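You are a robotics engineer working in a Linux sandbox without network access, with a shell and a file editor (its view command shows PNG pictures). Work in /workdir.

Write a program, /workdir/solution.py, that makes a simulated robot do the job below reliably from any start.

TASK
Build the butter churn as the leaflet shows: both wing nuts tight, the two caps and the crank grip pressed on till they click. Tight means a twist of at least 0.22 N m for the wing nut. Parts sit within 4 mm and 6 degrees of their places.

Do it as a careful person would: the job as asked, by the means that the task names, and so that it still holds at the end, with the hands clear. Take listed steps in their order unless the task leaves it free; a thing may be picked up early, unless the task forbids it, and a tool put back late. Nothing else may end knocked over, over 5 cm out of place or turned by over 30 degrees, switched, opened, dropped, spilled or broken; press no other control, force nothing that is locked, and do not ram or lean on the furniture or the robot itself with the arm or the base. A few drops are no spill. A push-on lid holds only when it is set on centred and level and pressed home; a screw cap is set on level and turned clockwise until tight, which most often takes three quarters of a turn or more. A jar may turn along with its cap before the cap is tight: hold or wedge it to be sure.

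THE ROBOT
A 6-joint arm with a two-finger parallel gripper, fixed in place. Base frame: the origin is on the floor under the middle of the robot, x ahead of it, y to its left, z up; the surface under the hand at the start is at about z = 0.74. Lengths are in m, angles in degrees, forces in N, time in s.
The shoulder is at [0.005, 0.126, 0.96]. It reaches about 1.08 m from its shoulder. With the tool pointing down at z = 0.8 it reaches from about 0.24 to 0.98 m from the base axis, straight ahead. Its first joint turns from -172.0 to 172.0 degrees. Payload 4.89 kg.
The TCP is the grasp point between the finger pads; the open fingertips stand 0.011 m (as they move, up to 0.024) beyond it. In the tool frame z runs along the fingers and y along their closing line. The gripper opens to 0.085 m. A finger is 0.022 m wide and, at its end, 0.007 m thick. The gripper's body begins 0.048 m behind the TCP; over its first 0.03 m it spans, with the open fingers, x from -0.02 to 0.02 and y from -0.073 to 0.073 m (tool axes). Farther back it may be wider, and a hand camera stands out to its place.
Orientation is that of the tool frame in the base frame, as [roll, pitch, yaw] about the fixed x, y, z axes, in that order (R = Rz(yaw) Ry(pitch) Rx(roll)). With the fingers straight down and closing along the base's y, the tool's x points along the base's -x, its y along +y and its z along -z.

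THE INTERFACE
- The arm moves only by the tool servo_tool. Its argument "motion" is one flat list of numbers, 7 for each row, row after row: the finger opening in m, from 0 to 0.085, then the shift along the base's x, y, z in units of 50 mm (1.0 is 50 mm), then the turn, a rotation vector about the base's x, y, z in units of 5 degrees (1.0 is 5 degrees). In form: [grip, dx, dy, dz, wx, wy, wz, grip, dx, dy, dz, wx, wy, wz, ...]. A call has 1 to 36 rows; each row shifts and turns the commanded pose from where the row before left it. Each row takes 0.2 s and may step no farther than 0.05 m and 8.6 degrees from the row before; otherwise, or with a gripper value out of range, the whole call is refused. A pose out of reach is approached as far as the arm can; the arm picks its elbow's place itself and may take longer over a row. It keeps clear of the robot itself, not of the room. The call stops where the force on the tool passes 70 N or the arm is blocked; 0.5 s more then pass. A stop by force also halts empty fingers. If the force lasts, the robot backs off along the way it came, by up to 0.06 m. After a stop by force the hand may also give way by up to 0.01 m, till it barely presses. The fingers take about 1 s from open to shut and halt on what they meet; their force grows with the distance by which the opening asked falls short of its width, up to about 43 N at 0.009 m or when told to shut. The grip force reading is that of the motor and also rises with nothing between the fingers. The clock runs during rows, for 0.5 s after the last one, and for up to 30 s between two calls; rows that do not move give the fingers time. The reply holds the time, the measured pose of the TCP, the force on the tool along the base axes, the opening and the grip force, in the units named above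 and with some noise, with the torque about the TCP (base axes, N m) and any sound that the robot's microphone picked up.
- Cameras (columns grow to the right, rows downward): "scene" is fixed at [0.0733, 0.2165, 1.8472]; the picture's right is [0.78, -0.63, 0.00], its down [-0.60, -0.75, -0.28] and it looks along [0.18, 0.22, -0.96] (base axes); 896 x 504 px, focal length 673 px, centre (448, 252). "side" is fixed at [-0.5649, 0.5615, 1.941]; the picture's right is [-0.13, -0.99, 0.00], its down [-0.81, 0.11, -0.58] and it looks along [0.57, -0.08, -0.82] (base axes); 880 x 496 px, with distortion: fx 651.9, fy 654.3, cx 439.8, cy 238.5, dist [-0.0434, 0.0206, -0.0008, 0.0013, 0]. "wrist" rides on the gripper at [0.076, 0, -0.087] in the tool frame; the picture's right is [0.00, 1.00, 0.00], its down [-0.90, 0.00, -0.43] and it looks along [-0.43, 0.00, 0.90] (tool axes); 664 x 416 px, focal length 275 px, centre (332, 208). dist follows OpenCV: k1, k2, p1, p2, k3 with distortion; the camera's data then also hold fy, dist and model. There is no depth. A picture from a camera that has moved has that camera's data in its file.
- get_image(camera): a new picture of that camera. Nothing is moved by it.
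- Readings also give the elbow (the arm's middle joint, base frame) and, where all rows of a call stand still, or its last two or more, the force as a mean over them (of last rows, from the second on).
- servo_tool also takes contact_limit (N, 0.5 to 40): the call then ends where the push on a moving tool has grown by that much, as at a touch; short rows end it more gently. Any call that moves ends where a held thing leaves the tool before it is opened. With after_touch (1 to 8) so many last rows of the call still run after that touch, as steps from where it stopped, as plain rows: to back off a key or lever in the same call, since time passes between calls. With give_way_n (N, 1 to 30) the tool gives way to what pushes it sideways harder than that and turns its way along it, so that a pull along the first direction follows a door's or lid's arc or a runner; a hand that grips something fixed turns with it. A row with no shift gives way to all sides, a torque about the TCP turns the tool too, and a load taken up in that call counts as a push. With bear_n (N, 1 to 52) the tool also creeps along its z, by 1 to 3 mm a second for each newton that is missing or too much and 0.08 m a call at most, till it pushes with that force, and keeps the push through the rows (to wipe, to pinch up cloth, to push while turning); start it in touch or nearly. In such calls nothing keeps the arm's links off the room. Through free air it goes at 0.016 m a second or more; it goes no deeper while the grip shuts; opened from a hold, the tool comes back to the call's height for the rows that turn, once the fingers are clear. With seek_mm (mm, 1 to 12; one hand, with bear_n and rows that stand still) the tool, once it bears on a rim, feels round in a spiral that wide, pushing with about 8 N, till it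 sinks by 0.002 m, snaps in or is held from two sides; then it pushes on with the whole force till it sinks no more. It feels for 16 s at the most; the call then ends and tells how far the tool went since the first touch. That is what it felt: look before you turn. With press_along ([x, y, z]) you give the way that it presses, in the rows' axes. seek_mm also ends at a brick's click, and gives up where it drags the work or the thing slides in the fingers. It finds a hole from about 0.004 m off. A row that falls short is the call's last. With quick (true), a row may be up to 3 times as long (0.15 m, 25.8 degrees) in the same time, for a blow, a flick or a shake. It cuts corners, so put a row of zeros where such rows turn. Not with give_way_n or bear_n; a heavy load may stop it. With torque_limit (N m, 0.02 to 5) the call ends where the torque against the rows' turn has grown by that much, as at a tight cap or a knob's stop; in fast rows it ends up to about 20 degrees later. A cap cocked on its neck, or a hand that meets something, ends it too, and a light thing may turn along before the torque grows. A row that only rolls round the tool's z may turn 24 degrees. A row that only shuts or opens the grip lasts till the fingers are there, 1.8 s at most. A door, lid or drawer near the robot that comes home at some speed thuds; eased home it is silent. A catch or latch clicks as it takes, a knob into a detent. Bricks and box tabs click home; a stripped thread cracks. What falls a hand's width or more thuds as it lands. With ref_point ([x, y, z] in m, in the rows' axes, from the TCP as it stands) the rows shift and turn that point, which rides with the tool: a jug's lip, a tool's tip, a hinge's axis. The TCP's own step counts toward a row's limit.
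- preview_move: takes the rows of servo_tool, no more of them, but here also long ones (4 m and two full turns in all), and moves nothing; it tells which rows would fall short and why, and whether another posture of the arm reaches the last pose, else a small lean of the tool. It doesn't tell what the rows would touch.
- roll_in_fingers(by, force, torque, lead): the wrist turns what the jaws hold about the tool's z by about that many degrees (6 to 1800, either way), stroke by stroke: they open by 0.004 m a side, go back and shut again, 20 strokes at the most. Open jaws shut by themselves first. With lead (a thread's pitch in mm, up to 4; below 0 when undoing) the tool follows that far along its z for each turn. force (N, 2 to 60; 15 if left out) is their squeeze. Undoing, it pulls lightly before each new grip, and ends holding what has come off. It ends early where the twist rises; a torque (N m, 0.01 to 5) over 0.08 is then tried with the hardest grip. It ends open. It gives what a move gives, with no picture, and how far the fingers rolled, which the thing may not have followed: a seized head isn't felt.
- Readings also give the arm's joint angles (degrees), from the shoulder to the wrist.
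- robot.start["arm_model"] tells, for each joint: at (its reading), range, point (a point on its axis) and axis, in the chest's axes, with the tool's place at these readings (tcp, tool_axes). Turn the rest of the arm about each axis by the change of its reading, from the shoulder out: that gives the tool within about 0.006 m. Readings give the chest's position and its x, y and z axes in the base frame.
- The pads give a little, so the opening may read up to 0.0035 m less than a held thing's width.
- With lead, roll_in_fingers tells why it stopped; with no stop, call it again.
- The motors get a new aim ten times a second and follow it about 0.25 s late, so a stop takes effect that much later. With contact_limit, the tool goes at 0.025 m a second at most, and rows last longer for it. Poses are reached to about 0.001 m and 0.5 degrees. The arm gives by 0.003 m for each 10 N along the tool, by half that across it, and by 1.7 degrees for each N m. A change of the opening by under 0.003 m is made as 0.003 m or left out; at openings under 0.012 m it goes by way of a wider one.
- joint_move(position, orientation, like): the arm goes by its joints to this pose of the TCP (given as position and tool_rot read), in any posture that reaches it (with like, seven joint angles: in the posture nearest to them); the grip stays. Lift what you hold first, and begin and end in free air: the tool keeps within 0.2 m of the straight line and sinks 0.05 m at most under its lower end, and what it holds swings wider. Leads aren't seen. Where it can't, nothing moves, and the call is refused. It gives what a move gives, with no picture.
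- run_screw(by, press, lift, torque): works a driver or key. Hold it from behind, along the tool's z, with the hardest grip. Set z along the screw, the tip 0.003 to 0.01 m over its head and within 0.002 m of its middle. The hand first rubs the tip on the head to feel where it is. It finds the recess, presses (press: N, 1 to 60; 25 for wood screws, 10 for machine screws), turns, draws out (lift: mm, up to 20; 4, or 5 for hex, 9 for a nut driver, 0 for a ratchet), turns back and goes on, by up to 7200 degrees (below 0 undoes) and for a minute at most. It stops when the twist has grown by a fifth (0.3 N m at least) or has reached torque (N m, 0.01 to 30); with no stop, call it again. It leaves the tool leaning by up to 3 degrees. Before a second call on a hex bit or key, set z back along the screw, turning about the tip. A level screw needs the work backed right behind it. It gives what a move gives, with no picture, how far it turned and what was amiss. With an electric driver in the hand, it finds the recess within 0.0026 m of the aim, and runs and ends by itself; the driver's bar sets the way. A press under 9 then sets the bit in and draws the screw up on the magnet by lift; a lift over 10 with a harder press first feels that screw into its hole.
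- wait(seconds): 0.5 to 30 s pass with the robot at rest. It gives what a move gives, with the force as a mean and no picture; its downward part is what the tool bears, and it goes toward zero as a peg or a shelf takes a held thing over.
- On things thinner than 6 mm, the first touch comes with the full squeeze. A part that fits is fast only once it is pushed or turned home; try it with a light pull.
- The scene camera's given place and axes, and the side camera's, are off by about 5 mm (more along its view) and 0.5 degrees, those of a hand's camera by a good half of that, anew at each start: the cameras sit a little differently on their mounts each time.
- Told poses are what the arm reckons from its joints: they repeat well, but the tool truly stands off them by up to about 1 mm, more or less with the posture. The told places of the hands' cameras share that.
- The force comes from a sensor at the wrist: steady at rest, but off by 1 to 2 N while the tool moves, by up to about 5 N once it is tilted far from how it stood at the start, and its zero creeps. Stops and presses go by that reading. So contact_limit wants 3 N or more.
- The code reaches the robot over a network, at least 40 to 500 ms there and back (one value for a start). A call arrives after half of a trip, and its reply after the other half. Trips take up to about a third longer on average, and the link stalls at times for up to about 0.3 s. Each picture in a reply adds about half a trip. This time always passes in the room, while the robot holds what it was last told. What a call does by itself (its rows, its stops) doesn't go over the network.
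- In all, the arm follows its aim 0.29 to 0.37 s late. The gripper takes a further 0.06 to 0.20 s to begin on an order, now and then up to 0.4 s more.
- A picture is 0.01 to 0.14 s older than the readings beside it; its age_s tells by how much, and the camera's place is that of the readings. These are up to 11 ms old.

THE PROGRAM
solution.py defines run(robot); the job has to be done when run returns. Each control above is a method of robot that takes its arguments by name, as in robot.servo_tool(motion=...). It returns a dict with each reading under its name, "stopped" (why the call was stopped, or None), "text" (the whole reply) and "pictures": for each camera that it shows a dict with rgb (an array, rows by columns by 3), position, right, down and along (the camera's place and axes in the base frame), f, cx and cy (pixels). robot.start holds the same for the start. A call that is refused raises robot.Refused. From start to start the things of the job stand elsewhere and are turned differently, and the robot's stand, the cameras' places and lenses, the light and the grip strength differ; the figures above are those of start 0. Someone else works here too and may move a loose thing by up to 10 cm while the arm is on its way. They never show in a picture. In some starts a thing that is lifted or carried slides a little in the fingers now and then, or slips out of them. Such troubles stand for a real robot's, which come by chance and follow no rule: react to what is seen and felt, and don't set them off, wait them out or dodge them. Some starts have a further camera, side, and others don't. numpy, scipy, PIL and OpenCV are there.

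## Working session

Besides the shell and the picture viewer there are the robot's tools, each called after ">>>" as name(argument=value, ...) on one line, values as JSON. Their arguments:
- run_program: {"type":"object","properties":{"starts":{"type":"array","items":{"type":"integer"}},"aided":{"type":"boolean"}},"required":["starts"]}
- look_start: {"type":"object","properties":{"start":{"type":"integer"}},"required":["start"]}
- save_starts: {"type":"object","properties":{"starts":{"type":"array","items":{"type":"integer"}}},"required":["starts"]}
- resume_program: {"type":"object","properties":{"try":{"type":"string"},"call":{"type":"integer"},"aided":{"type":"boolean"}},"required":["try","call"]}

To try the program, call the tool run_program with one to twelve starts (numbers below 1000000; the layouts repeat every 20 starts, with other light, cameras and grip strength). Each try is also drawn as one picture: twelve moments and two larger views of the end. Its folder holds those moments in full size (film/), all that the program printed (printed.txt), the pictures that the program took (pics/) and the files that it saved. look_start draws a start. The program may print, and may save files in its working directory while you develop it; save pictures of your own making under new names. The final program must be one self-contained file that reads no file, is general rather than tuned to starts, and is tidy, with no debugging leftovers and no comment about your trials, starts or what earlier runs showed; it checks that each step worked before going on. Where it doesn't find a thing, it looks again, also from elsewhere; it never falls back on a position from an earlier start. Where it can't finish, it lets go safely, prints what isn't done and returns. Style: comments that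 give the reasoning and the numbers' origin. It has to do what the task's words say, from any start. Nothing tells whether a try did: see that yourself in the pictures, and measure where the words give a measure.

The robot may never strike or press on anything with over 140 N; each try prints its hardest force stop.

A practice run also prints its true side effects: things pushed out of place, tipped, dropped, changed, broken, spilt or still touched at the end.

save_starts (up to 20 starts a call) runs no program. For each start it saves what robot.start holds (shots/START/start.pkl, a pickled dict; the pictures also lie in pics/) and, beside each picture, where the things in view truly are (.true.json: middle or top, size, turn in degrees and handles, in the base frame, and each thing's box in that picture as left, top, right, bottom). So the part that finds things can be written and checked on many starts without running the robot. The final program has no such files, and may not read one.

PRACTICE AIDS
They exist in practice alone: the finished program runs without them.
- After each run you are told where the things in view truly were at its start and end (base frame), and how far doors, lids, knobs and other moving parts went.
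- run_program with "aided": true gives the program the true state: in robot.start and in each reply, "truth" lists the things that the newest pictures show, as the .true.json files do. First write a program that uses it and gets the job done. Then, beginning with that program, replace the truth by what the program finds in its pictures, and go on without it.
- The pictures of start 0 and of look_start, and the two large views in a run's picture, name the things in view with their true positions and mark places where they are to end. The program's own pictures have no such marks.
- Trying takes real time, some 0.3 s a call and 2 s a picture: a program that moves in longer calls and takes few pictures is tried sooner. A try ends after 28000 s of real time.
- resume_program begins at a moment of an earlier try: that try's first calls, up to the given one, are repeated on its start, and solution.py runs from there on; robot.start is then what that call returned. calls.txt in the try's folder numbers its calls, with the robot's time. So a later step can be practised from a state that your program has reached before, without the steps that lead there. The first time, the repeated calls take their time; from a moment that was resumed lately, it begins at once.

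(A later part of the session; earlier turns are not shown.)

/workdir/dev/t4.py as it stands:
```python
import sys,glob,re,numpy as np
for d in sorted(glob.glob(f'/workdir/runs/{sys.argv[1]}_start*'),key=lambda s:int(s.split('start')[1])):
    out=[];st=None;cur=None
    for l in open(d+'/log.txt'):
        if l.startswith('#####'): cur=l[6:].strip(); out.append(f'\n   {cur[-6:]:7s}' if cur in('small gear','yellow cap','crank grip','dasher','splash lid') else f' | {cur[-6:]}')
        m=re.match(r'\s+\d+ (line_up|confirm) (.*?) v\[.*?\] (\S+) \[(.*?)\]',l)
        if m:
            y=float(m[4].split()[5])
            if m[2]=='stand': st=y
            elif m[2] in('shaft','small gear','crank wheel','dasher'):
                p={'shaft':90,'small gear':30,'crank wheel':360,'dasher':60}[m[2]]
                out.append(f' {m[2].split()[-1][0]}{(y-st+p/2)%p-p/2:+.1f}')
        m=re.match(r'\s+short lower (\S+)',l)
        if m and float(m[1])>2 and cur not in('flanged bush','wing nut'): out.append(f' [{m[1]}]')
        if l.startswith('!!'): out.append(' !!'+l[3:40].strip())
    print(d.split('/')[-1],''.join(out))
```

>>> run_program(starts=[200,202,205,206,207,208,210,211,216,218,221,223])

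```text
start 200: the program ran to its end; ended at 1203 s after 559 calls; force stops 0; side effects: none; picture: runs/033_start200/film.png
truly, at the start (base frame, m): churn stand middle [0.273, 0.418, 0.83], turned -34.0 degrees; rubber seat middle [0.174, 0.703, 0.754], turned -31.0 degrees; churn pot middle [0.042, 0.778, 0.796], turned -31.0 degrees; square shaft middle [0.098, 0.51, 0.83], turned -31.0 degrees; wooden dasher middle [0.035, 0.56, 0.754], turned -31.0 degrees; wooden dasher middle [0.114, 0.613, 0.754], turned -31.0 degrees; wooden spacer middle [0.359, 0.209, 0.754], turned -43.0 degrees; splash lid middle [-0.044, 0.642, 0.754], turned -31.0 degrees; churn bridge middle [0.587, 0.285, 0.777], turned -43.0 degrees; flanged bush middle [0.403, 0.256, 0.75], turned -43.0 degrees; small gear middle [0.41, 0.161, 0.756], turned -43.0 degrees; thrust washer middle [0.454, 0.209, 0.754], turned -43.0 degrees; crank wheel middle [0.519, 0.08, 0.761], turned -43.0 degrees; wing nut middle [0.458, 0.308, 0.753], turned 27.0 degrees; wing nut middle [0.51, 0.273, 0.753], turned 27.0 degrees; shaft cap middle [0.506, 0.181, 0.751], turned -43.0 degrees
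truly, at the end (base frame, m): churn stand middle [0.273, 0.418, 0.83], turned -35.0 degrees; rubber seat middle [0.273, 0.418, 0.766], turned -137.0 degrees; churn pot middle [0.273, 0.417, 0.821], turned -106.0 degrees; square shaft middle [0.273, 0.417, 0.859], turned -125.0 degrees; wooden dasher middle [0.273, 0.417, 0.805], turned -34.0 degrees; wooden dasher middle [0.273, 0.417, 0.845], turned -34.0 degrees; wooden spacer middle [0.273, 0.417, 0.825], turned -13.0 degrees; splash lid middle [0.273, 0.417, 0.878], turned -65.0 degrees; churn bridge middle [0.259, 0.397, 0.921], turned -35.0 degrees; flanged bush middle [0.273, 0.418, 0.906], turned 28.0 degrees; small gear middle [0.273, 0.417, 0.924], turned -34.0 degrees; thrust washer middle [0.244, 0.375, 0.91], turned -33.0 degrees; crank wheel middle [0.243, 0.375, 0.929], turned -36.0 degrees; wing nut middle [0.343, 0.369, 0.917], turned 134.0 degrees; wing nut middle [0.203, 0.466, 0.917], turned 133.0 degrees; shaft cap middle [0.273, 0.417, 0.944], turned -17.0 degrees
The dasher: it has moved.
The dasher is no longer where it was.
The churn is built.

start 202: the program ran to its end; ended at 1252 s after 551 calls; force stops 0; side effects: none; picture: runs/033_start202/film.png
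truly, at the start (base frame, m): churn stand middle [0.55, 0.506, 0.83], turned -48.0 degrees; rubber seat middle [0.426, 0.688, 0.754], turned -45.0 degrees; churn pot middle [0.315, 0.792, 0.796], turned -45.0 degrees; square shaft middle [0.306, 0.518, 0.83], turned -45.0 degrees; wooden dasher middle [0.257, 0.582, 0.754], turned -45.0 degrees; wooden dasher middle [0.346, 0.615, 0.754], turned -45.0 degrees; wooden spacer middle [0.607, 0.254, 0.754], turned -51.0 degrees; splash lid middle [0.2, 0.681, 0.754], turned -45.0 degrees; churn bridge middle [0.849, 0.371, 0.777], turned 152.0 degrees; flanged bush middle [0.657, 0.295, 0.75], turned -51.0 degrees; small gear middle [0.652, 0.2, 0.756], turned -51.0 degrees; thrust washer middle [0.702, 0.241, 0.754], turned -51.0 degrees; crank wheel middle [0.749, 0.105, 0.761], turned -51.0 degrees; wing nut middle [0.719, 0.339, 0.753], turned 19.0 degrees; wing nut middle [0.766, 0.297, 0.753], turned 19.0 degrees; shaft cap middle [0.75, 0.206, 0.751], turned -51.0 degrees
truly, at the end (base frame, m): churn stand middle [0.55, 0.506, 0.83], turned -48.0 degrees; rubber seat middle [0.549, 0.506, 0.766], turned -133.0 degrees; churn pot middle [0.55, 0.506, 0.821], turned -118.0 degrees; square shaft middle [0.55, 0.506, 0.859], turned -138.0 degrees; wooden dasher middle [0.55, 0.506, 0.845], turned -48.0 degrees; wooden dasher middle [0.55, 0.506, 0.805], turned -48.0 degrees; wooden spacer middle [0.551, 0.506, 0.825], turned -29.0 degrees; splash lid middle [0.551, 0.506, 0.878], turned -78.0 degrees; churn bridge middle [0.531, 0.49, 0.921], turned -49.0 degrees; flanged bush middle [0.55, 0.507, 0.906], turned 21.0 degrees; small gear middle [0.551, 0.507, 0.924], turned -48.0 degrees; thrust washer middle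 [0.511, 0.472, 0.91], turned -27.0 degrees; crank wheel middle [0.511, 0.472, 0.929], turned -49.0 degrees; wing nut middle [0.606, 0.443, 0.917], turned 108.0 degrees; wing nut middle [0.493, 0.57, 0.917], turned 120.0 degrees; shaft cap middle [0.551, 0.506, 0.944], turned -25.0 degrees
The churn is built.

start 205: the program ran to its end; ended at 1260 s after 565 calls; force stops 0; side effects: none; picture: runs/033_start205/film.png
truly, at the start (base frame, m): churn stand middle [0.439, 0.519, 0.83], turned -29.0 degrees; rubber seat middle [0.332, 0.738, 0.754], turned -42.0 degrees; churn pot middle [0.215, 0.866, 0.796], turned -43.0 degrees; square shaft middle [0.22, 0.563, 0.83], turned -42.0 degrees; wooden dasher middle [0.167, 0.624, 0.754], turned -42.0 degrees; wooden dasher middle [0.255, 0.662, 0.754], turned -42.0 degrees; wooden spacer middle [0.49, 0.279, 0.754], turned -52.0 degrees; splash lid middle [0.106, 0.721, 0.754], turned -42.0 degrees; churn bridge middle [0.8, 0.362, 0.773], turned 144.0 degrees; flanged bush middle [0.541, 0.319, 0.75], turned -52.0 degrees; small gear middle [0.533, 0.224, 0.756], turned -52.0 degrees; thrust washer middle [0.585, 0.264, 0.754], turned -52.0 degrees; crank wheel middle [0.628, 0.127, 0.761], turned -52.0 degrees; wing nut middle [0.604, 0.362, 0.753], turned 18.0 degrees; wing nut middle [0.65, 0.319, 0.753], turned 18.0 degrees; shaft cap middle [0.631, 0.229, 0.751], turned -52.0 degrees
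truly, at the end (base frame, m): churn stand middle [0.439, 0.519, 0.83], turned -29.0 degrees; rubber seat middle [0.439, 0.519, 0.766], turned -127.0 degrees; churn pot middle [0.439, 0.518, 0.821], turned -113.0 degrees; square shaft middle [0.44, 0.519, 0.859], turned -119.0 degrees; wooden dasher middle [0.44, 0.519, 0.845], turned -30.0 degrees; wooden dasher middle [0.44, 0.519, 0.805], turned -31.0 degrees; wooden spacer middle [0.44, 0.518, 0.825], turned 17.0 degrees; splash lid middle [0.44, 0.519, 0.878], turned -51.0 degrees; churn bridge middle [0.427, 0.497, 0.921], turned -29.0 degrees; flanged bush middle [0.44, 0.52, 0.906], turned 40.0 degrees; small gear middle [0.44, 0.52, 0.924], turned -29.0 degrees; thrust washer middle [0.415, 0.474, 0.91], turned -18.0 degrees; crank wheel middle [0.414, 0.474, 0.929], turned -29.0 degrees; wing nut middle [0.513, 0.478, 0.917], turned 136.0 degrees; wing nut middle [0.365, 0.56, 0.917], turned 130.0 degrees; shaft cap middle [0.44, 0.519, 0.944], turned -9.0 degrees
The yellow cap: it has moved.
The yellow cap is no longer where it was.
The churn is built.

start 206: the program ran to its end; ended at 1164 s after 541 calls; force stops 0; side effects: none; picture: runs/033_start206/film.png
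truly, at the start (base frame, m): churn stand middle [0.448, 0.403, 0.83], turned -49.0 degrees; rubber seat middle [0.356, 0.617, 0.754], turned -45.0 degrees; churn pot middle [0.258, 0.728, 0.796], turned -9.0 degrees; square shaft middle [0.235, 0.448, 0.83], turned -45.0 degrees; wooden dasher middle [0.186, 0.511, 0.754], turned -45.0 degrees; wooden dasher middle [0.276, 0.544, 0.754], turned -45.0 degrees; wooden spacer middle [0.546, 0.161, 0.754], turned -39.0 degrees; splash lid middle [0.129, 0.61, 0.754], turned -45.0 degrees; churn bridge middle [0.769, 0.251, 0.777], turned -39.0 degrees; flanged bush middle [0.587, 0.211, 0.75], turned -39.0 degrees; small gear middle [0.6, 0.116, 0.756], turned -39.0 degrees; thrust washer middle [0.641, 0.167, 0.754], turned -39.0 degrees; crank wheel middle [0.714, 0.042, 0.761], turned -39.0 degrees; wing nut middle [0.639, 0.266, 0.753], turned 31.0 degrees; wing nut middle [0.693, 0.234, 0.753], turned 31.0 degrees; shaft cap middle [0.695, 0.142, 0.751], turned -39.0 degrees
truly, at the end (base frame, m): churn stand middle [0.448, 0.403, 0.83], turned -50.0 degrees; rubber seat middle [0.448, 0.403, 0.766], turned 176.0 degrees; churn pot middle [0.448, 0.403, 0.821], turned -83.0 degrees; square shaft middle [0.448, 0.403, 0.859], turned -140.0 degrees; wooden dasher middle [0.448, 0.403, 0.845], turned -49.0 degrees; wooden dasher middle [0.448, 0.403, 0.805], turned -49.0 degrees; wooden spacer middle [0.448, 0.403, 0.825], turned -26.0 degrees; splash lid middle [0.448, 0.402, 0.878], turned -74.0 degrees; churn bridge middle [0.429, 0.387, 0.921], turned -50.0 degrees; flanged bush middle [0.448, 0.403, 0.906], turned 19.0 degrees; small gear middle [0.448, 0.403, 0.924], turned -50.0 degrees; thrust washer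 middle [0.409, 0.37, 0.91], turned -26.0 degrees; crank wheel middle [0.409, 0.37, 0.929], turned -49.0 degrees; wing nut middle [0.503, 0.338, 0.917], turned 119.0 degrees; wing nut middle [0.393, 0.468, 0.917], turned -62.0 degrees; shaft cap middle [0.448, 0.403, 0.944], turned -15.0 degrees
The churn is built.

start 207: the program ran to its end; ended at 1215 s after 537 calls; force stops 0; side effects: none; picture: runs/033_start207/film.png
truly, at the start (base frame, m): churn stand middle [0.263, 0.489, 0.83], turned -50.0 degrees; rubber seat middle [0.188, 0.774, 0.754], turned -36.0 degrees; churn pot middle [0.062, 0.86, 0.796], turned -36.0 degrees; square shaft middle [0.096, 0.588, 0.83], turned -36.0 degrees; wooden dasher middle [0.037, 0.643, 0.754], turned -36.0 degrees; wooden dasher middle [0.12, 0.69, 0.754], turned -36.0 degrees; wooden spacer middle [0.323, 0.282, 0.754], turned -48.0 degrees; splash lid middle [-0.034, 0.732, 0.754], turned -36.0 degrees; churn bridge middle [0.577, 0.429, 0.777], turned 150.0 degrees; flanged bush middle [0.371, 0.325, 0.75], turned -48.0 degrees; small gear middle [0.369, 0.23, 0.756], turned -48.0 degrees; thrust washer middle [0.418, 0.273, 0.754], turned -48.0 degrees; crank wheel middle [0.47, 0.139, 0.761], turned -48.0 degrees; wing nut middle [0.431, 0.371, 0.753], turned 22.0 degrees; wing nut middle [0.479, 0.331, 0.753], turned 22.0 degrees; shaft cap middle [0.467, 0.24, 0.751], turned -48.0 degrees
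truly, at the end (base frame, m): churn stand middle [0.263, 0.488, 0.83], turned -51.0 degrees; rubber seat middle [0.263, 0.488, 0.766], turned -157.0 degrees; churn pot middle [0.263, 0.488, 0.821], turned -127.0 degrees; square shaft middle [0.263, 0.488, 0.859], turned -139.0 degrees; wooden dasher middle [0.263, 0.488, 0.845], turned -48.0 degrees; wooden dasher middle [0.263, 0.488, 0.805], turned -49.0 degrees; wooden spacer middle [0.263, 0.488, 0.825], turned -55.0 degrees; splash lid middle [0.263, 0.488, 0.878], turned -86.0 degrees; churn bridge middle [0.244, 0.472, 0.921], turned -51.0 degrees; flanged bush middle [0.264, 0.488, 0.906], turned -129.0 degrees; small gear middle [0.264, 0.488, 0.924], turned -49.0 degrees; thrust washer middle [0.223, 0.455, 0.91], turned -36.0 degrees; crank wheel middle [0.223, 0.455, 0.929], turned -51.0 degrees; wing nut middle [0.317, 0.423, 0.917], turned 115.0 degrees; wing nut middle [0.209, 0.554, 0.917], turned 117.0 degrees; shaft cap middle [0.264, 0.488, 0.944], turned -39.0 degrees
The churn is built.

start 208: the program ran to its end; ended at 1345 s after 537 calls; force stops 0; side effects: none; picture: runs/033_start208/film.png
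truly, at the start (base frame, m): churn stand middle [0.278, 0.528, 0.83], turned -50.0 degrees; rubber seat middle [0.214, 0.759, 0.754], turned -45.0 degrees; churn pot middle [0.095, 0.878, 0.796], turned 180.0 degrees; square shaft middle [0.094, 0.589, 0.83], turned -45.0 degrees; wooden dasher middle [0.045, 0.653, 0.754], turned -45.0 degrees; wooden dasher middle [0.134, 0.686, 0.754], turned -45.0 degrees; wooden spacer middle [0.395, 0.275, 0.754], turned -38.0 degrees; splash lid middle [-0.012, 0.752, 0.754], turned -45.0 degrees; churn bridge middle [0.657, 0.428, 0.777], turned 122.0 degrees; flanged bush middle [0.434, 0.326, 0.75], turned -38.0 degrees; small gear middle [0.45, 0.232, 0.756], turned -38.0 degrees; thrust washer middle [0.49, 0.284, 0.754], turned -38.0 degrees; crank wheel middle [0.566, 0.161, 0.761], turned -38.0 degrees; wing nut middle [0.484, 0.383, 0.753], turned 32.0 degrees; wing nut middle [0.539, 0.353, 0.753], turned 32.0 degrees; shaft cap middle [0.544, 0.261, 0.751], turned -38.0 degrees
truly, at the end (base frame, m): churn stand middle [0.278, 0.528, 0.83], turned -50.0 degrees; rubber seat middle [0.277, 0.528, 0.766], turned -165.0 degrees; churn pot middle [0.277, 0.527, 0.821], turned 90.0 degrees; square shaft middle [0.277, 0.528, 0.859], turned -139.0 degrees; wooden dasher middle [0.277, 0.528, 0.845], turned -49.0 degrees; wooden dasher middle [0.277, 0.528, 0.805], turned -49.0 degrees; wooden spacer middle [0.277, 0.528, 0.825], turned -26.0 degrees; splash lid middle [0.277, 0.527, 0.878], turned -95.0 degrees; churn bridge middle [0.258, 0.511, 0.921], turned -50.0 degrees; flanged bush middle [0.278, 0.528, 0.906], turned 19.0 degrees; small gear middle [0.278, 0.529, 0.924], turned -49.0 degrees; thrust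 washer middle [0.238, 0.494, 0.91], turned -28.0 degrees; crank wheel middle [0.238, 0.494, 0.929], turned -50.0 degrees; wing nut middle [0.332, 0.463, 0.917], turned 117.0 degrees; wing nut middle [0.223, 0.593, 0.917], turned 120.0 degrees; shaft cap middle [0.277, 0.528, 0.944], turned -28.0 degrees
The churn is built.

start 210: the program ran to its end; ended at 1344 s after 571 calls; force stops 0; side effects: none; picture: runs/033_start210/film.png
truly, at the start (base frame, m): churn stand middle [0.407, 0.358, 0.83], turned -35.0 degrees; rubber seat middle [0.32, 0.582, 0.754], turned -45.0 degrees; churn pot middle [0.209, 0.686, 0.796], turned -45.0 degrees; square shaft middle [0.2, 0.412, 0.83], turned -45.0 degrees; wooden dasher middle [0.151, 0.476, 0.754], turned -45.0 degrees; wooden dasher middle [0.24, 0.509, 0.754], turned -45.0 degrees; wooden spacer middle [0.489, 0.112, 0.754], turned -40.0 degrees; splash lid middle [0.094, 0.575, 0.754], turned -45.0 degrees; churn bridge middle [0.781, 0.21, 0.777], turned 142.0 degrees; flanged bush middle [0.531, 0.161, 0.75], turned -40.0 degrees; small gear middle [0.543, 0.066, 0.756], turned -40.0 degrees; thrust washer middle [0.585, 0.116, 0.754], turned -40.0 degrees; crank wheel middle [0.655, -0.01, 0.761], turned -40.0 degrees; wing nut middle [0.584, 0.215, 0.753], turned 30.0 degrees; wing nut middle [0.637, 0.183, 0.753], turned 30.0 degrees; shaft cap middle [0.638, 0.09, 0.751], turned -40.0 degrees
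truly, at the end (base frame, m): churn stand middle [0.406, 0.358, 0.83], turned -35.0 degrees; rubber seat middle [0.406, 0.357, 0.766], turned -137.0 degrees; churn pot middle [0.406, 0.357, 0.821], turned -105.0 degrees; square shaft middle [0.406, 0.358, 0.859], turned -125.0 degrees; wooden dasher middle [0.406, 0.358, 0.845], turned -30.0 degrees; wooden dasher middle [0.406, 0.358, 0.805], turned -32.0 degrees; wooden spacer middle [0.406, 0.357, 0.825], turned -25.0 degrees; splash lid middle [0.406, 0.357, 0.878], turned -59.0 degrees; churn bridge middle [0.391, 0.338, 0.921], turned -35.0 degrees; flanged bush middle [0.407, 0.358, 0.906], turned 34.0 degrees; small gear middle [0.407, 0.359, 0.924], turned 56.0 degrees; thrust washer middle [0.376, 0.315, 0.91], turned -47.0 degrees; crank wheel middle [0.376, 0.315, 0.929], turned -35.0 degrees; wing nut middle [0.337, 0.407, 0.917], turned 132.0 degrees; wing nut middle [0.476, 0.309, 0.917], turned -87.0 degrees; shaft cap middle [0.407, 0.359, 0.944], turned 15.0 degrees
The rubber seat: a move was cut short (stopped in row 7: the held thing left the tool; the commanded pose is now the measured one).
The small gear: a move was cut short (stopped in row 6: the held thing left the tool; the commanded pose is now the measured one).
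The churn is built.

start 211: the program ran to its end; ended at 1170 s after 537 calls; force stops 0; side effects: none; picture: runs/033_start211/film.png
truly, at the start (base frame, m): churn stand middle [0.457, 0.49, 0.83], turned -41.0 degrees; rubber seat middle [0.375, 0.728, 0.754], turned -40.0 degrees; churn pot middle [0.256, 0.823, 0.796], turned -40.0 degrees; square shaft middle [0.269, 0.549, 0.83], turned -40.0 degrees; wooden dasher middle [0.215, 0.609, 0.754], turned -40.0 degrees; wooden dasher middle [0.301, 0.649, 0.754], turned -40.0 degrees; wooden spacer middle [0.486, 0.245, 0.754], turned -47.0 degrees; splash lid middle [0.15, 0.703, 0.754], turned -40.0 degrees; churn bridge middle [0.807, 0.338, 0.774], turned 177.0 degrees; flanged bush middle [0.534, 0.29, 0.75], turned -47.0 degrees; small gear middle [0.534, 0.194, 0.756], turned -47.0 degrees; thrust washer middle [0.582, 0.239, 0.754], turned -47.0 degrees; crank wheel middle [0.638, 0.106, 0.761], turned -47.0 degrees; wing nut middle [0.592, 0.338, 0.753], turned 23.0 degrees; wing nut middle [0.642, 0.299, 0.753], turned 23.0 degrees; shaft cap middle [0.632, 0.208, 0.751], turned -47.0 degrees
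truly, at the end (base frame, m): churn stand middle [0.457, 0.49, 0.83], turned -41.0 degrees; rubber seat middle [0.457, 0.49, 0.766], turned -137.0 degrees; churn pot middle [0.458, 0.49, 0.821], turned -107.0 degrees; square shaft middle [0.457, 0.49, 0.859], turned -132.0 degrees; wooden dasher middle [0.457, 0.49, 0.845], turned -46.0 degrees; wooden dasher middle [0.457, 0.49, 0.805], turned -42.0 degrees; wooden spacer middle [0.458, 0.489, 0.825], turned 4.0 degrees; splash lid middle [0.458, 0.49, 0.878], turned -63.0 degrees; churn bridge middle [0.442, 0.472, 0.921], turned -41.0 degrees; flanged bush middle [0.458, 0.491, 0.906], turned 16.0 degrees; small gear middle [0.458, 0.491, 0.924], turned -42.0 degrees; thrust washer middle [0.424, 0.452, 0.91], turned -23.0 degrees; crank wheel middle [0.424, 0.451, 0.929], turned -41.0 degrees; wing nut middle [0.393, 0.546, 0.917], turned 125.0 degrees; wing nut middle [0.522, 0.435, 0.917], turned 129.0 degrees; shaft cap middle [0.458, 0.49, 0.944], turned -14.0 degrees
The churn is built.

start 216: the program ran to its end; ended at 1188 s after 544 calls; force stops 0; side effects: none; picture: runs/033_start216/film.png
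truly, at the start (base frame, m): churn stand middle [0.363, 0.368, 0.83], turned -57.0 degrees; rubber seat middle [0.245, 0.58, 0.754], turned -42.0 degrees; churn pot middle [0.147, 0.692, 0.796], turned -15.0 degrees; square shaft middle [0.133, 0.406, 0.83], turned -42.0 degrees; wooden dasher middle [0.08, 0.467, 0.754], turned -42.0 degrees; wooden dasher middle [0.169, 0.504, 0.754], turned -42.0 degrees; wooden spacer middle [0.426, 0.143, 0.754], turned -47.0 degrees; splash lid middle [0.019, 0.563, 0.754], turned -42.0 degrees; churn bridge middle [0.66, 0.202, 0.777], turned -47.0 degrees; flanged bush middle [0.474, 0.187, 0.75], turned -47.0 degrees; small gear middle [0.473, 0.092, 0.756], turned -47.0 degrees; thrust washer middle [0.521, 0.136, 0.754], turned -47.0 degrees; crank wheel middle [0.576, 0.002, 0.761], turned -47.0 degrees; wing nut middle [0.532, 0.234, 0.753], turned 23.0 degrees; wing nut middle [0.582, 0.195, 0.753], turned 23.0 degrees; shaft cap middle [0.571, 0.104, 0.751], turned -47.0 degrees
truly, at the end (base frame, m): churn stand middle [0.362, 0.368, 0.83], turned -57.0 degrees; rubber seat middle [0.362, 0.368, 0.766], turned -155.0 degrees; churn pot middle [0.362, 0.367, 0.821], turned -113.0 degrees; square shaft middle [0.362, 0.368, 0.86], turned -148.0 degrees; wooden dasher middle [0.362, 0.368, 0.845], turned -61.0 degrees; wooden dasher middle [0.362, 0.368, 0.805], turned -57.0 degrees; wooden spacer middle [0.362, 0.368, 0.825], turned -14.0 degrees; splash lid middle [0.363, 0.367, 0.878], turned -100.0 degrees; churn bridge middle [0.341, 0.355, 0.921], turned -57.0 degrees; flanged bush middle [0.362, 0.369, 0.906], turned 17.0 degrees; small gear middle [0.362, 0.369, 0.924], turned -58.0 degrees; thrust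 washer middle [0.318, 0.34, 0.91], turned -79.0 degrees; crank wheel middle [0.318, 0.34, 0.929], turned -56.0 degrees; wing nut middle [0.408, 0.296, 0.917], turned -83.0 degrees; wing nut middle [0.316, 0.439, 0.917], turned 112.0 degrees; shaft cap middle [0.362, 0.369, 0.944], turned -32.0 degrees
The churn is built.

start 218: the program ran to its end; ended at 1392 s after 568 calls; force stops 0; side effects: none; picture: runs/033_start218/film.png
truly, at the start (base frame, m): churn stand middle [0.338, 0.557, 0.83], turned -56.0 degrees; rubber seat middle [0.218, 0.779, 0.754], turned -40.0 degrees; churn pot middle [0.099, 0.873, 0.796], turned -40.0 degrees; square shaft middle [0.114, 0.6, 0.83], turned -40.0 degrees; wooden dasher middle [0.059, 0.659, 0.754], turned -40.0 degrees; wooden dasher middle [0.145, 0.7, 0.754], turned -40.0 degrees; wooden spacer middle [0.383, 0.337, 0.754], turned -53.0 degrees; splash lid middle [-0.006, 0.752, 0.754], turned -40.0 degrees; churn bridge middle [0.741, 0.337, 0.776], turned 39.0 degrees; flanged bush middle [0.435, 0.376, 0.75], turned -53.0 degrees; small gear middle [0.426, 0.281, 0.756], turned -53.0 degrees; thrust washer middle [0.477, 0.321, 0.754], turned -53.0 degrees; crank wheel middle [0.519, 0.183, 0.761], turned -53.0 degrees; wing nut middle [0.498, 0.418, 0.753], turned 17.0 degrees; wing nut middle [0.543, 0.375, 0.753], turned 17.0 degrees; shaft cap middle [0.524, 0.284, 0.751], turned -53.0 degrees
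truly, at the end (base frame, m): churn stand middle [0.337, 0.557, 0.83], turned -56.0 degrees; rubber seat middle [0.337, 0.557, 0.766], turned -166.0 degrees; churn pot middle [0.337, 0.557, 0.821], turned -136.0 degrees; square shaft middle [0.338, 0.558, 0.859], turned -147.0 degrees; wooden dasher middle [0.338, 0.558, 0.845], turned -59.0 degrees; wooden dasher middle [0.338, 0.558, 0.805], turned -57.0 degrees; wooden spacer middle [0.338, 0.558, 0.825], turned -80.0 degrees; splash lid middle [0.338, 0.557, 0.878], turned -96.0 degrees; churn bridge middle [0.317, 0.544, 0.921], turned -56.0 degrees; flanged bush middle [0.338, 0.559, 0.906], turned -64.0 degrees; small gear middle [0.337, 0.559, 0.924], turned -56.0 degrees; thrust washer middle [0.294, 0.53, 0.91], turned -47.0 degrees; crank wheel middle [0.294, 0.529, 0.929], turned -57.0 degrees; wing nut middle [0.29, 0.628, 0.917], turned 109.0 degrees; wing nut middle [0.385, 0.486, 0.917], turned 111.0 degrees; shaft cap middle [0.338, 0.559, 0.944], turned -36.0 degrees
The yellow cap: it has moved.
The yellow cap is no longer where it was.
The churn is built.

start 221: the program ran to its end; ended at 1211 s after 550 calls; force stops 0; side effects: none; picture: runs/033_start221/film.png
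truly, at the start (base frame, m): churn stand middle [0.343, 0.44, 0.83], turned -44.0 degrees; rubber seat middle [0.248, 0.658, 0.754], turned -42.0 degrees; churn pot middle [0.133, 0.757, 0.796], turned -42.0 degrees; square shaft middle [0.136, 0.483, 0.83], turned -42.0 degrees; wooden dasher middle [0.084, 0.544, 0.754], turned -42.0 degrees; wooden dasher middle [0.172, 0.581, 0.754], turned -42.0 degrees; wooden spacer middle [0.41, 0.19, 0.754], turned -40.0 degrees; splash lid middle [0.023, 0.641, 0.754], turned -42.0 degrees; churn bridge middle [0.74, 0.284, 0.776], turned 59.0 degrees; flanged bush middle [0.452, 0.24, 0.75], turned -40.0 degrees; small gear middle [0.464, 0.145, 0.756], turned -40.0 degrees; thrust washer middle [0.506, 0.195, 0.754], turned -40.0 degrees; crank wheel middle [0.577, 0.07, 0.761], turned -40.0 degrees; wing nut middle [0.504, 0.294, 0.753], turned 30.0 degrees; wing nut middle [0.558, 0.262, 0.753], turned 30.0 degrees; shaft cap middle [0.559, 0.17, 0.751], turned -40.0 degrees
truly, at the end (base frame, m): churn stand middle [0.343, 0.44, 0.83], turned -44.0 degrees; rubber seat middle [0.343, 0.44, 0.766], turned -142.0 degrees; churn pot middle [0.342, 0.439, 0.821], turned -127.0 degrees; square shaft middle [0.343, 0.44, 0.86], turned -134.0 degrees; wooden dasher middle [0.343, 0.44, 0.845], turned -43.0 degrees; wooden dasher middle [0.343, 0.44, 0.805], turned -45.0 degrees; wooden spacer middle [0.343, 0.44, 0.825], turned -30.0 degrees; splash lid middle [0.343, 0.44, 0.878], turned -84.0 degrees; churn bridge middle [0.325, 0.423, 0.921], turned -44.0 degrees; flanged bush middle [0.343, 0.441, 0.907], turned 26.0 degrees; small gear middle [0.342, 0.44, 0.925], turned -44.0 degrees; thrust washer middle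 [0.306, 0.403, 0.91], turned -9.0 degrees; crank wheel middle [0.306, 0.403, 0.929], turned -44.0 degrees; wing nut middle [0.282, 0.499, 0.917], turned 121.0 degrees; wing nut middle [0.404, 0.381, 0.917], turned 116.0 degrees; shaft cap middle [0.343, 0.441, 0.944], turned -10.0 degrees
The churn is built.

start 223: the program ran to its end; ended at 1401 s after 568 calls; force stops 0; side effects: none; picture: runs/033_start223/film.png
truly, at the start (base frame, m): churn stand middle [0.474, 0.486, 0.83], turned -49.0 degrees; rubber seat middle [0.397, 0.726, 0.754], turned -43.0 degrees; churn pot middle [0.254, 0.824, 0.796], turned 136.0 degrees; square shaft middle [0.281, 0.553, 0.83], turned -43.0 degrees; wooden dasher middle [0.23, 0.616, 0.754], turned -43.0 degrees; wooden dasher middle [0.319, 0.651, 0.754], turned -43.0 degrees; wooden spacer middle [0.557, 0.317, 0.754], turned -52.0 degrees; splash lid middle [0.171, 0.713, 0.754], turned -43.0 degrees; churn bridge middle [0.855, 0.362, 0.777], turned 142.0 degrees; flanged bush middle [0.609, 0.357, 0.75], turned -52.0 degrees; small gear middle [0.6, 0.262, 0.756], turned -52.0 degrees; thrust washer middle [0.652, 0.302, 0.754], turned -52.0 degrees; crank wheel middle [0.695, 0.164, 0.761], turned -52.0 degrees; wing nut middle [0.671, 0.399, 0.753], turned 18.0 degrees; wing nut middle [0.717, 0.356, 0.753], turned 18.0 degrees; shaft cap middle [0.698, 0.266, 0.751], turned -52.0 degrees
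truly, at the end (base frame, m): churn stand middle [0.473, 0.486, 0.83], turned -49.0 degrees; rubber seat middle [0.473, 0.486, 0.766], turned -147.0 degrees; churn pot middle [0.473, 0.485, 0.821], turned 62.0 degrees; square shaft middle [0.474, 0.486, 0.859], turned -139.0 degrees; wooden dasher middle [0.474, 0.486, 0.845], turned -48.0 degrees; wooden dasher middle [0.473, 0.486, 0.805], turned -49.0 degrees; wooden spacer middle [0.474, 0.486, 0.825], turned -31.0 degrees; splash lid middle [0.473, 0.485, 0.878], turned -76.0 degrees; churn bridge middle [0.455, 0.47, 0.921], turned -49.0 degrees; flanged bush middle [0.474, 0.486, 0.906], turned -118.0 degrees; small gear middle [0.474, 0.486, 0.924], turned -49.0 degrees; thrust washer middle [0.434, 0.452, 0.91], turned -39.0 degrees; crank wheel middle [0.434, 0.452, 0.929], turned -50.0 degrees; wing nut middle [0.418, 0.55, 0.917], turned 121.0 degrees; wing nut middle [0.529, 0.422, 0.917], turned 114.0 degrees; shaft cap middle [0.474, 0.486, 0.944], turned -27.0 degrees
The rubber seat: a move was cut short (stopped in row 7: the held thing left the tool; the commanded pose is now the measured one).
The rubber seat: a move was cut short (stopped in row 5: the held thing left the tool; the commanded pose is now the measured one).
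The churn is built.
```

```bash
cd /workdir/runs; for s in 210 223; do echo == $s; awk '/##### rubber/,/##### pot/' 033_start$s/log.txt | cut -c1-215; done; echo; awk '/##### small gear/,/##### crank wheel/' 033_start210/log.txt | cut -c1-200 | head -20
```

```text
== 210
##### rubber seat
  0 find rubber seat v[10] 0.77 [319.63 581.6  751.65  -0.     0.     0.  ] d [ 0.35  0.49 -0.28 -0.   -0.    0.  ]
  1 pick rubber seat v[10, 11] 0.72 [319.69 581.62 751.22  -0.    -0.    -0.  ] d [ 0.06  0.01 -0.44 -0.   -0.   -0.  ]
  2 pick rubber seat v[11] 0.66 [319.73 581.62 751.16  -0.    -0.    -0.  ] d [ 0.05  0.01 -0.05 -0.   -0.   -0.  ]
   #29 servo {'contact_limit': 6} [357.1 560.5 776.8] yaw 59.9 F [0.1, 0.8, 1.0] T [-0.12, 0.01, -0.02] w 30.7 0.0 
   short pick 0.2 [0.26 0.33]
   #31 servo {} [357.1 560.6 801.6] yaw 59.9 F [-0.32, -0.2, -0.46] T [0.03, -0.01, 0.0] w 5.5 0.1 ['stopped in row 7: the held thing left the tool; the commanded pose is now the measured one']
!! The rubber seat: a move was cut short (stopped in row 7: the held thing left the tool; the commanded pose is now the measured one).
  3 find rubber seat v[12] 0.76 [321.6  581.36 751.33  -0.    -0.    -0.  ] d [ 1.91 -0.25  0.12  0.   -0.   -0.  ]
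  4 pick rubber seat v[12, 13] 0.71 [321.78 581.39 751.31  -0.    -0.    -0.  ] d [ 0.18  0.03 -0.03 -0.   -0.   -0.  ]
  5 pick rubber seat v[13] 0.66 [321.94 581.39 751.24  -0.    -0.    -0.  ] d [ 0.16  0.   -0.06 -0.   -0.   -0.  ]
   #42 servo {'contact_limit': 6} [359.2 560.2 776.8] yaw 59.9 F [-0.2, 0.1, 0.5] T [-0.02, -0.02, -0.01] w 30.7 0.1 
   short pick 0.1 [0.27 0.26]
  6 check_hold rubber seat v[14] 0.63 [  0.85  42.74 -25.68   0.49  -0.21 -59.9 ] d [ 1.19 -0.16 -0.11  0.37 -0.03 -0.  ]
  7 check_hold rubber seat v[14] 0.63 [  0.94  42.78 -25.83   0.61  -0.1  -59.9 ] d [ 1.28 -0.12 -0.25  0.49  0.09 -0.  ]
  8 check_hold rubber seat v[15] 0.67 [  0.88  42.71 -25.65   0.56   0.16 -59.9 ] d [ 0.03 -0.03  0.03  0.08  0.37 -0.  ]
  9 check_hold rubber seat v[15] 0.66 [  0.91  42.72 -25.72   0.57   0.13 -59.9 ] d [ 0.06 -0.03 -0.04  0.08  0.34 -0.  ]
  10 line_up stand v[15] 0.70 [405.71 358.09 739.78  -0.     0.   -34.83] d [-0.14 -0.    0.33  0.   -0.   -0.03]
  11 check_hold rubber seat v[16] 0.64 [  0.75  42.61 -25.76  -0.16   0.04 -59.9 ] d [-0.13 -0.1  -0.11 -0.73 -0.13 -0.  ]
  12 check_hold rubber seat v[16] 0.64 [  0.68  42.58 -25.66  -0.29   0.04 -59.9 ] d [-0.2  -0.13 -0.   -0.85 -0.12 -0.  ]
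  13 line_up stand v[16] 0.53 [405.85 357.75 739.75  -0.     0.   -34.98] d [ 0.14 -0.34 -0.03  0.    0.   -0.14]
   #52 servo {'contact_limit': 5} [383.7 321.  800.4] yaw -29.8 F [-0.8, 0.2, -0.3] T [-0.05, -0.12, -0.01] w 15.7 32.1 
   short lower 0.1 [-0.1 -0.3]
  14 confirm rubber seat v[17, 18] 0.65 [405.1  356.8  763.77   0.45  -0.08 -89.7 ] d [-0.75 -0.95  0.02  0.45 -0.08 -0.  ]
== 1 call 57 real 434 sim clock: 158.8 clicks 0
##### pot
== 223
##### rubber seat
  0 find rubber seat v[10] 0.76 [396.48 726.31 751.56  -0.    -0.    -0.  ] d [ 0.17  0.38 -0.34 -0.   -0.   -0.  ]
  1 pick rubber seat v[10, 11] 0.72 [396.58 726.36 751.43  -0.    -0.     0.  ] d [ 0.1   0.05 -0.13 -0.   -0.    0.  ]
  2 pick rubber seat v[11] 0.67 [396.65 726.43 751.37  -0.    -0.     0.  ] d [ 0.08  0.07 -0.06 -0.   -0.    0.  ]
   #28 servo {'contact_limit': 6} [433.6 705.2 777. ] yaw 60.0 F [0.3, 0.2, 0.5] T [-0.04, 0.06, 0.01] w 30.8 0.2 
   short pick 0.2 [-0.13  0.29]
   #30 servo {} [433.4 704.9 801.5] yaw 60.0 F [-0.1, 0.26, -0.01] T [-0.04, 0.0, 0.03] w 5.3 0.1 ['stopped in row 7: the held thing left the tool; the commanded pose is now the measured one']
!! The rubber seat: a move was cut short (stopped in row 7: the held thing left the tool; the commanded pose is now the measured one).
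  3 find rubber seat v[12] 0.76 [398.38 726.11 751.54  -0.    -0.    -0.  ] d [ 1.8  -0.25  0.11 -0.   -0.   -0.  ]
  4 pick rubber seat v[12, 13] 0.69 [398.53 726.08 751.29  -0.    -0.    -0.  ] d [ 0.16 -0.03 -0.25  0.   -0.    0.  ]
  5 pick rubber seat v[13] 0.65 [398.71 725.98 751.32  -0.    -0.     0.  ] d [ 0.17 -0.1   0.03 -0.   -0.    0.  ]
   #41 servo {'contact_limit': 6} [435.6 703.9 776.9] yaw 60.0 F [0.2, 0.0, 0.1] T [-0.01, 0.04, 0.02] w 31.1 0.1 
   short pick 0.2 [-0.09 -0.73]
  6 check_hold rubber seat v[14] 0.63 [  0.1   42.49 -25.59   0.6   -0.28 -60.  ] d [-0.45 -0.41  0.04  0.64 -0.41  0.  ]
  7 check_hold rubber seat v[14] 0.63 [  0.08  42.47 -25.52   0.71  -0.37 -60.  ] d [-0.46 -0.43  0.11  0.75 -0.51  0.  ]
   #45 servo {} [435.7 704.7 924.2] yaw 60.0 F [0.0, 0.1, 0.5] T [-0.02, 0.01, -0.01] w 4.9 0.1 ['stopped in row 5: the held thing left the tool; the commanded pose is now the measured one']
!! The rubber seat: a move was cut short (stopped in row 5: the held thing left the tool; the commanded pose is now the measured one).
  8 find rubber seat v[15] 0.74 [403.07 724.22 751.26  -0.    -0.    -0.  ] d [ 4.54 -1.86 -0.04 -0.   -0.   -0.  ]
  9 pick rubber seat v[15, 16] 0.70 [403.21 724.33 751.53  -0.    -0.    -0.  ] d [ 0.14  0.11  0.27 -0.   -0.    0.  ]
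  10 pick rubber seat v[16] 0.66 [403.27 724.52 751.38  -0.    -0.    -0.  ] d [ 0.06  0.19 -0.15 -0.   -0.   -0.  ]
   #56 servo {'contact_limit': 6} [440.4 702.9 776.8] yaw 60.0 F [-0.1, -0.1, 0.2] T [0.0, 0.0, 0.01] w 30.8 0.0 
   short pick -0.1 [0.03 0.02]
  11 check_hold rubber seat v[17] 0.63 [ -0.17  42.46 -25.63  -0.08   0.06 -60.  ] d [-0.14 -0.44 -0.44 -0.04 -0.08 -0.  ]
  12 check_hold rubber seat v[17] 0.63 [ -0.19  42.42 -25.66  -0.11   0.2  -60.  ] d [-0.16 -0.48 -0.46 -0.08  0.06 -0.  ]
  13 check_hold rubber seat v[18] 0.66 [ -0.1   42.42 -25.75  -0.07   0.31 -60.  ] d [ 0.07 -0.03 -0.12  0.01  0.25  0.  ]
  14 check_hold rubber seat v[18] 0.66 [ -0.09  42.43 -25.78  -0.07   0.38 -60.  ] d [ 0.08 -0.03 -0.14  0.01  0.32  0.  ]
  15 line_up stand v[18] 0.67 [473.25 486.38 740.07  -0.     0.   -48.92] d [-0.15  0.15  0.33  0.   -0.    0.05]
  16 check_hold rubber seat v[19] 0.64 [ -0.08  42.38 -25.7   -0.46   0.42 -60.  ] d [ 0.02 -0.04  0.05 -0.4   0.11 -0.  ]
  17 check_hold rubber seat v[19] 0.64 [ -0.11  42.36 -25.66  -0.52   0.44 -60.  ] d [-0.01 -0.06  0.09 -0.45  0.13 -0.  ]
  18 line_up stand v[19] 0.53 [473.53 486.5  740.09  -0.     0.   -48.94] d [ 0.28  0.12  0.02  0.   -0.   -0.02]
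   #66 servo {'contact_limit': 5} [444.  456.6 801.1] yaw -43.8 F [0.4, 0.4, 0.2] T [-0.08, 0.08, 0.0] w 15.0 36.9 
   short lower 0.4 [-0.02  0.47]
  19 confirm rubber seat v[20, 21] 0.65 [ 472.44  486.53  764.05   -0.07   -0.01 -103.8 ] d [-1.09  0.02 -0.04 -0.07 -0.01  0.  ]
== 1 call 71 real 455 sim clock: 187.2 clicks 0
##### pot

##### small gear
  147 find small gear v[100] 0.79 [542.13  66.51 743.65  -0.     0.    49.63] d [ 0.82  0.13 -0.24 -0.    0.   -0.23]
  148 pick small gear v[100, 101] 0.81 [542.15  66.51 743.67  -0.     0.    49.65] d [ 0.02  0.    0.02 -0.   -0.    0.02]
  149 pick small gear v[101] 0.81 [542.29  66.58 743.48  -0.    -0.    49.68] d [ 0.14  0.07 -0.19 -0.   -0.    0.04]
   #432 servo {'contact_limit': 6} [542.1  66.8 781. ] yaw 27.5 F [-0.7, 0.0, 0.2] T [0.0, -0.11, -0.01] w 34.8 0.1 
   short pick -0.1 [-0.05  0.29]
  150 check_hold small gear v[102] 0.75 [  0.04  -0.09 -37.45  -0.38  -0.45  21.95] d [ 0.22 -0.09 -0.12 -0.27 -0.71 -0.2 ]
  151 check_hold small gear v[102] 0.75 [  0.26  -0.13 -37.45  -0.72  -0.97  21.87] d [ 0.43 -0.13 -0.12 -0.61 -1.23 -0.28]
   #436 servo {} [541.8  66.7 965.4] yaw 27.5 F [0.2, 0.4, 0.0] T [-0.07, 0.02, -0.01] w 9.9 0.0 ['stopped in row 6: the held thing left the tool; the commanded pose is now the measured one']
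!! The small gear: a move was cut short (stopped in row 6: the held thing left the tool; the commanded pose is now the measured one).
  152 find small gear v[103] 0.78 [543.13  68.97 743.41  -0.     0.    52.79] d [ 0.97  2.46 -0.26 -0.    0.    3.14]
  153 pick small gear v[103, 104] 0.70 [543.11  68.84 743.25  -0.     0.    52.93] d [-0.02 -0.13 -0.16 -0.    0.    0.14]
  154 pick small gear v[104] 0.75 [543.1   68.46 743.16  -0.     0.    52.85] d [-0.01 -0.38 -0.09  0.   -0.   -0.08]
   #445 servo {'contact_limit': 6} [543.5  68.9 780.7] yaw -14.5 F [0.4, 0.4, 0.6] T [-0.03, 0.06, -0.01] w 34.8 0.0 
   short pick 0.1 [0.39 0.06]
  155 check_hold small gear v[105] 0.71 [  0.01   0.02 -37.38   0.08  -0.25  67.35] d [ 0.41  0.02  0.07 -0.18 -0.14 -0.08]
  156 check_hold small gear v[105] 0.71 [  0.26  -0.   -37.52  -0.38  -0.27  67.31] d [ 0.65 -0.   -0.07 -0.65 -0.16 -0.12]
  157 check_hold small gear v[106] 0.70 [ -0.88   0.05 -38.41  -0.16  -0.03  67.43] d [-0.89  0.04 -1.03 -0.24  0.21  0.08]
  158 check_hold small gear v[106] 0.73 [ -0.35  -0.09 -39.24  -0.46   0.44  67.06] d [-0.36 -0.11 -1.86 -0.54  0.68 -0.29]
  159 line_up shaft v[106] 0.66 [405.33 356.87 772.48  -0.23  -0.09 -34.06] d [ 0.06 -0.02 -0.    0.18 -0.06  1.64]
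```

```bash
cd /workdir/runs; grep "torque_limit" 033_start210/log.txt | cut -c1-190; cd ../dev; python3 t4.py 033 | grep -v "^   splash\|^   crank" | cut -c1-150 | head -60
```

```text
   #303 servo {'torque_limit': 0.33} [475.  310.2 942.7] yaw -88.0 F [3.2, -1.1, 0.0] T [-0.13, -0.18, -0.02] w 16.5 32.4 
   #313 servo {'torque_limit': 0.33} [475.5 308.2 934.6] yaw -87.8 F [3.1, -0.8, 0.4] T [-0.31, -0.01, 0.02] w 16.5 28.0 
   #316 servo {'torque_limit': 0.33} [475.5 308.5 934.3] yaw -87.6 F [6.3, -1.4, 0.6] T [-0.03, 0.0, 0.02] w 16.5 29.7 
   #319 servo {'torque_limit': 0.33} [475.4 308.2 934.5] yaw -87.8 F [3.0, -1.5, 0.4] T [-0.21, -0.04, 0.02] w 16.5 30.3 
   #322 servo {'torque_limit': 0.33} [475.4 308.3 934.1] yaw -87.8 F [3.3, -1.4, 0.4] T [-0.21, -0.04, 0.01] w 16.5 29.9 
   #325 servo {'torque_limit': 0.33} [475.4 308.6 934.7] yaw -88.0 F [2.9, -2.2, 0.4] T [-0.11, 0.01, 0.02] w 16.5 30.0 
   #328 servo {'torque_limit': 0.33} [475.5 308.3 934.3] yaw -88.0 F [2.8, -1.6, 0.3] T [-0.24, -0.12, 0.02] w 16.5 28.3 
   #331 servo {'torque_limit': 0.33} [475.4 308.3 934.6] yaw -87.8 F [3.4, -2.6, 0.4] T [-0.01, -0.01, 0.03] w 16.5 29.0 
   #334 servo {'torque_limit': 0.33} [475.2 308.7 934.3] yaw -87.7 F [2.3, -1.8, 0.4] T [-0.21, -0.08, 0.0] w 16.5 29.1 
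   #337 servo {'torque_limit': 0.33} [475.4 308.3 934.5] yaw -87.9 F [3.8, -0.9, 0.0] T [-0.27, 0.02, 0.02] w 16.5 29.0 
   #340 servo {'torque_limit': 0.33} [475.3 308.2 934.7] yaw -87.8 F [2.1, -2.3, 0.8] T [-0.01, -0.11, 0.02] w 16.5 29.2 
   #343 servo {'torque_limit': 0.33} [475.1 308.6 934.3] yaw -88.1 F [2.4, -1.8, 0.6] T [-0.05, 0.04, 0.03] w 16.5 28.5 
   #346 servo {'torque_limit': 0.33} [475.2 308.5 934.8] yaw -87.5 F [1.9, -2.2, 0.7] T [-0.02, -0.04, 0.11] w 16.5 28.6 
   #349 servo {'torque_limit': 0.33} [475.5 309.5 935.2] yaw 70.4 F [0.6, 0.2, 0.2] T [-0.11, -0.04, -0.14] w 16.5 29.3 ['stopped in row 5: the torque grew by the amount asked; the commanded
   #352 servo {'torque_limit': 0.33} [475.5 309.5 935.2] yaw 66.8 F [-0.6, 0.6, 0.4] T [-0.13, -0.09, 0.04] w 16.8 29.3 ['stopped in row 4: the torque grew by the amount asked; the commanded
   #380 servo {'torque_limit': 0.33} [336.1 406.4 941.5] yaw -70.2 F [-1.3, -2.1, 3.8] T [-0.19, -0.1, 0.02] w 16.5 28.1 
   #388 servo {'torque_limit': 0.33} [336.3 406.  934.7] yaw -70.5 F [2.9, -2.7, 0.6] T [-0.16, -0.04, 0.02] w 16.5 27.7 
   #391 servo {'torque_limit': 0.33} [336.3 406.  933.6] yaw -70.4 F [2.8, -2.2, 0.7] T [-0.02, -0.12, 0.02] w 16.5 29.5 
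   #394 servo {'torque_limit': 0.33} [336.3 405.9 934.2] yaw -70.5 F [2.5, -1.9, 0.5] T [-0.12, -0.04, 0.01] w 16.5 30.1 
   #397 servo {'torque_limit': 0.33} [336.1 406.1 934.1] yaw -70.2 F [-0.3, 0.9, -1.6] T [-0.1, -0.07, -0.02] w 16.5 29.9 
   #400 servo {'torque_limit': 0.33} [336.1 406.2 934.1] yaw -70.1 F [-0.6, 0.2, -2.7] T [-0.01, -0.14, -0.02] w 16.5 29.1 
   #403 servo {'torque_limit': 0.33} [336.2 406.1 934.2] yaw -70.3 F [0.4, -3.0, 0.0] T [-0.02, -0.03, 0.02] w 16.5 29.1 
   #406 servo {'torque_limit': 0.33} [336.3 406.  934.3] yaw -70.5 F [0.5, -3.0, 0.9] T [-0.04, 0.07, 0.01] w 16.5 28.8 
   #409 servo {'torque_limit': 0.33} [336.3 406.  933.7] yaw -70.3 F [0.3, -2.6, -0.9] T [-0.24, -0.09, 0.03] w 16.5 29.4 
   #412 servo {'torque_limit': 0.33} [336.3 405.9 933.8] yaw -70.5 F [0.0, -2.1, 0.1] T [-0.26, -0.15, 0.03] w 16.5 29.0 
   #415 servo {'torque_limit': 0.33} [336.4 405.9 934.1] yaw -70.4 F [-0.3, -2.4, 0.0] T [-0.09, -0.1, 0.03] w 16.5 28.6 
   #418 servo {'torque_limit': 0.33} [336.  406.6 934.1] yaw -69.1 F [-1.1, 0.3, 0.4] T [-0.1, -0.15, 0.03] w 16.8 29.5 ['stopped in row 19: the torque grew by the amount asked; the commande
   #421 servo {'torque_limit': 0.33} [336.1 406.5 934. ] yaw 103.5 F [-0.2, -0.4, -0.1] T [-0.01, -0.07, -0.01] w 16.8 27.9 ['stopped in row 5: the torque grew by the amount asked; the comma
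033_start200  | r seat | pot | shaft s+0.6
   dasher  s-0.4 s-0.5 d-1.1 | spacer s-0.8 s-0.8
   dasher  !!The dasher: it has moved. !!The dasher is no longer where it was. s-5.0 s-5.0 d-1.7
   sh lid  s-3.7 s-3.7 | bridge | washer | d bush s-2.8 s-2.7 | ng nut | ng nut
   l gear  s-0.3 s-0.3 g+0.2 |  wheel w+0.0 | ck cap [2.1]
   ow cap  s-0.3 s-0.3
   k grip  w-0.2 w-0.2 !!The churn is built.
033_start202  | r seat | pot | shaft s-0.4
   dasher  s-0.5 s-0.5 d-0.1 | spacer s-0.9 s-0.9
   dasher  s-0.6 s-0.5 d-0.4
   sh lid  s-0.6 s-0.6 | bridge | washer | d bush s-0.2 s-0.2 | ng nut | ng nut
   l gear  s+0.3 s+0.4 g+0.4 |  wheel w-0.2 | ck cap [8.8] [8.8] [8.6]
   ow cap  s-0.6 s-0.6
   k grip  w-0.2 w-0.1 [20.7] [20.9] [20.4] !!The churn is built.
033_start205  | r seat | pot | shaft s-0.2
   dasher  s-4.4 s-4.4 d-1.9 | spacer s-3.1 s-3.1
   dasher  s-1.4 s-1.3 d-1.5
   sh lid  s-0.9 s-0.9 | bridge | washer | d bush s-2.0 s-2.0 | ng nut | ng nut
   l gear  s-0.8 s-0.8 g-0.5 |  wheel w+0.3 | ck cap
   ow cap  !!The yellow cap: it has moved. !!The yellow cap is no longer where it s-1.7 s-1.6 [2.6]
   k grip  w+0.3 w+0.4 [20.0] !!The churn is built.
033_start206  | r seat | pot | shaft s+0.3
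   dasher  s-2.1 s-2.2 d+0.1 | spacer s-0.9 s-0.9
   dasher  s-0.6 s-0.6 d+0.1
   sh lid  s+0.7 s+0.7 [3.2] | bridge | washer | d bush s+0.2 s+0.1 | ng nut | ng nut
   l gear  s+0.3 s+0.3 g-0.2 |  wheel w+0.0 | ck cap
   ow cap  s-1.4 s-1.4
   k grip  w+0.0 w-0.0 !!The churn is built.
033_start207  | r seat | pot | shaft s+0.1
   dasher  s-2.0 s-2.1 d-1.7 | spacer s+0.9 s+0.8
   dasher  s+2.7 s+2.7 d-0.6
   sh lid  s-1.4 s-1.4 | bridge | washer | d bush s-0.3 s-0.3 | ng nut | ng nut
   l gear  s-0.7 s-0.7 g+0.1 |  wheel w-0.2 | ck cap
   ow cap  s-1.0 s-0.9 [8.0]
   k grip  w-0.2 w-0.1 !!The churn is built.
033_start208  | r seat | pot | shaft s-1.9
   dasher  s-1.0 s-1.0 d-0.4 | spacer s+5.0 s+5.0
   dasher  s+1.9 s+1.9 d-0.6
   sh lid  s+0.5 s+0.5 | bridge | washer | d bush s-0.3 s-0.3 | ng nut | ng nut
   l gear  s-0.1 s-0.1 g+0.7 |  wheel w-0.3 | ck cap
   ow cap  s-1.1 s-1.0
   k grip  w-0.2 w-0.2 !!The churn is built.
033_start210  | r seat !!The rubber seat: a move was cut short | pot | shaft s+0.8
   dasher  s-0.5 s-0.6 d+1.9 | spacer s-0.4 s-0.3
   dasher  s+1.3 s+1.4 d+4.0
   sh lid  s+0.9 s+0.9 | bridge | washer | d bush s-0.9 s-0.8 | ng nut | ng nut
   l gear  !!The small gear: a move was cut short s+1.4 s+1.4 g+0.1 |  wheel w+0.1 | ck cap
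   ow cap  s+0.8 s+0.8
   k grip  w+0.1 w+0.1 !!The churn is built.
033_start211  | r seat | pot | shaft s+1.1
   dasher  s-2.6 s-2.7 d+0.1 | spacer s+0.4 s+0.5
   dasher  s-1.1 s-1.1 d-4.3
   sh lid  s-0.1 s-0.1 | bridge | washer | d bush s+0.0 s-0.0 | ng nut | ng nut
   l gear  s+0.6 s+0.6 g-0.3 |  wheel w-0.0 | ck cap
   ow cap  s-0.5 s-0.5
   k grip  w-0.0 w+0.1 !!The churn is built.
033_start216  | r seat | pot | shaft s+1.0
   dasher  s-1.3 s-1.3 d+1.2 | spacer s+0.7 s+0.6
   dasher  s-0.7 s-0.7 d-3.6
   sh lid  s+0.0 s+0.0 | bridge | washer | d bush s+1.1 s+1.2 | ng nut | ng nut
```

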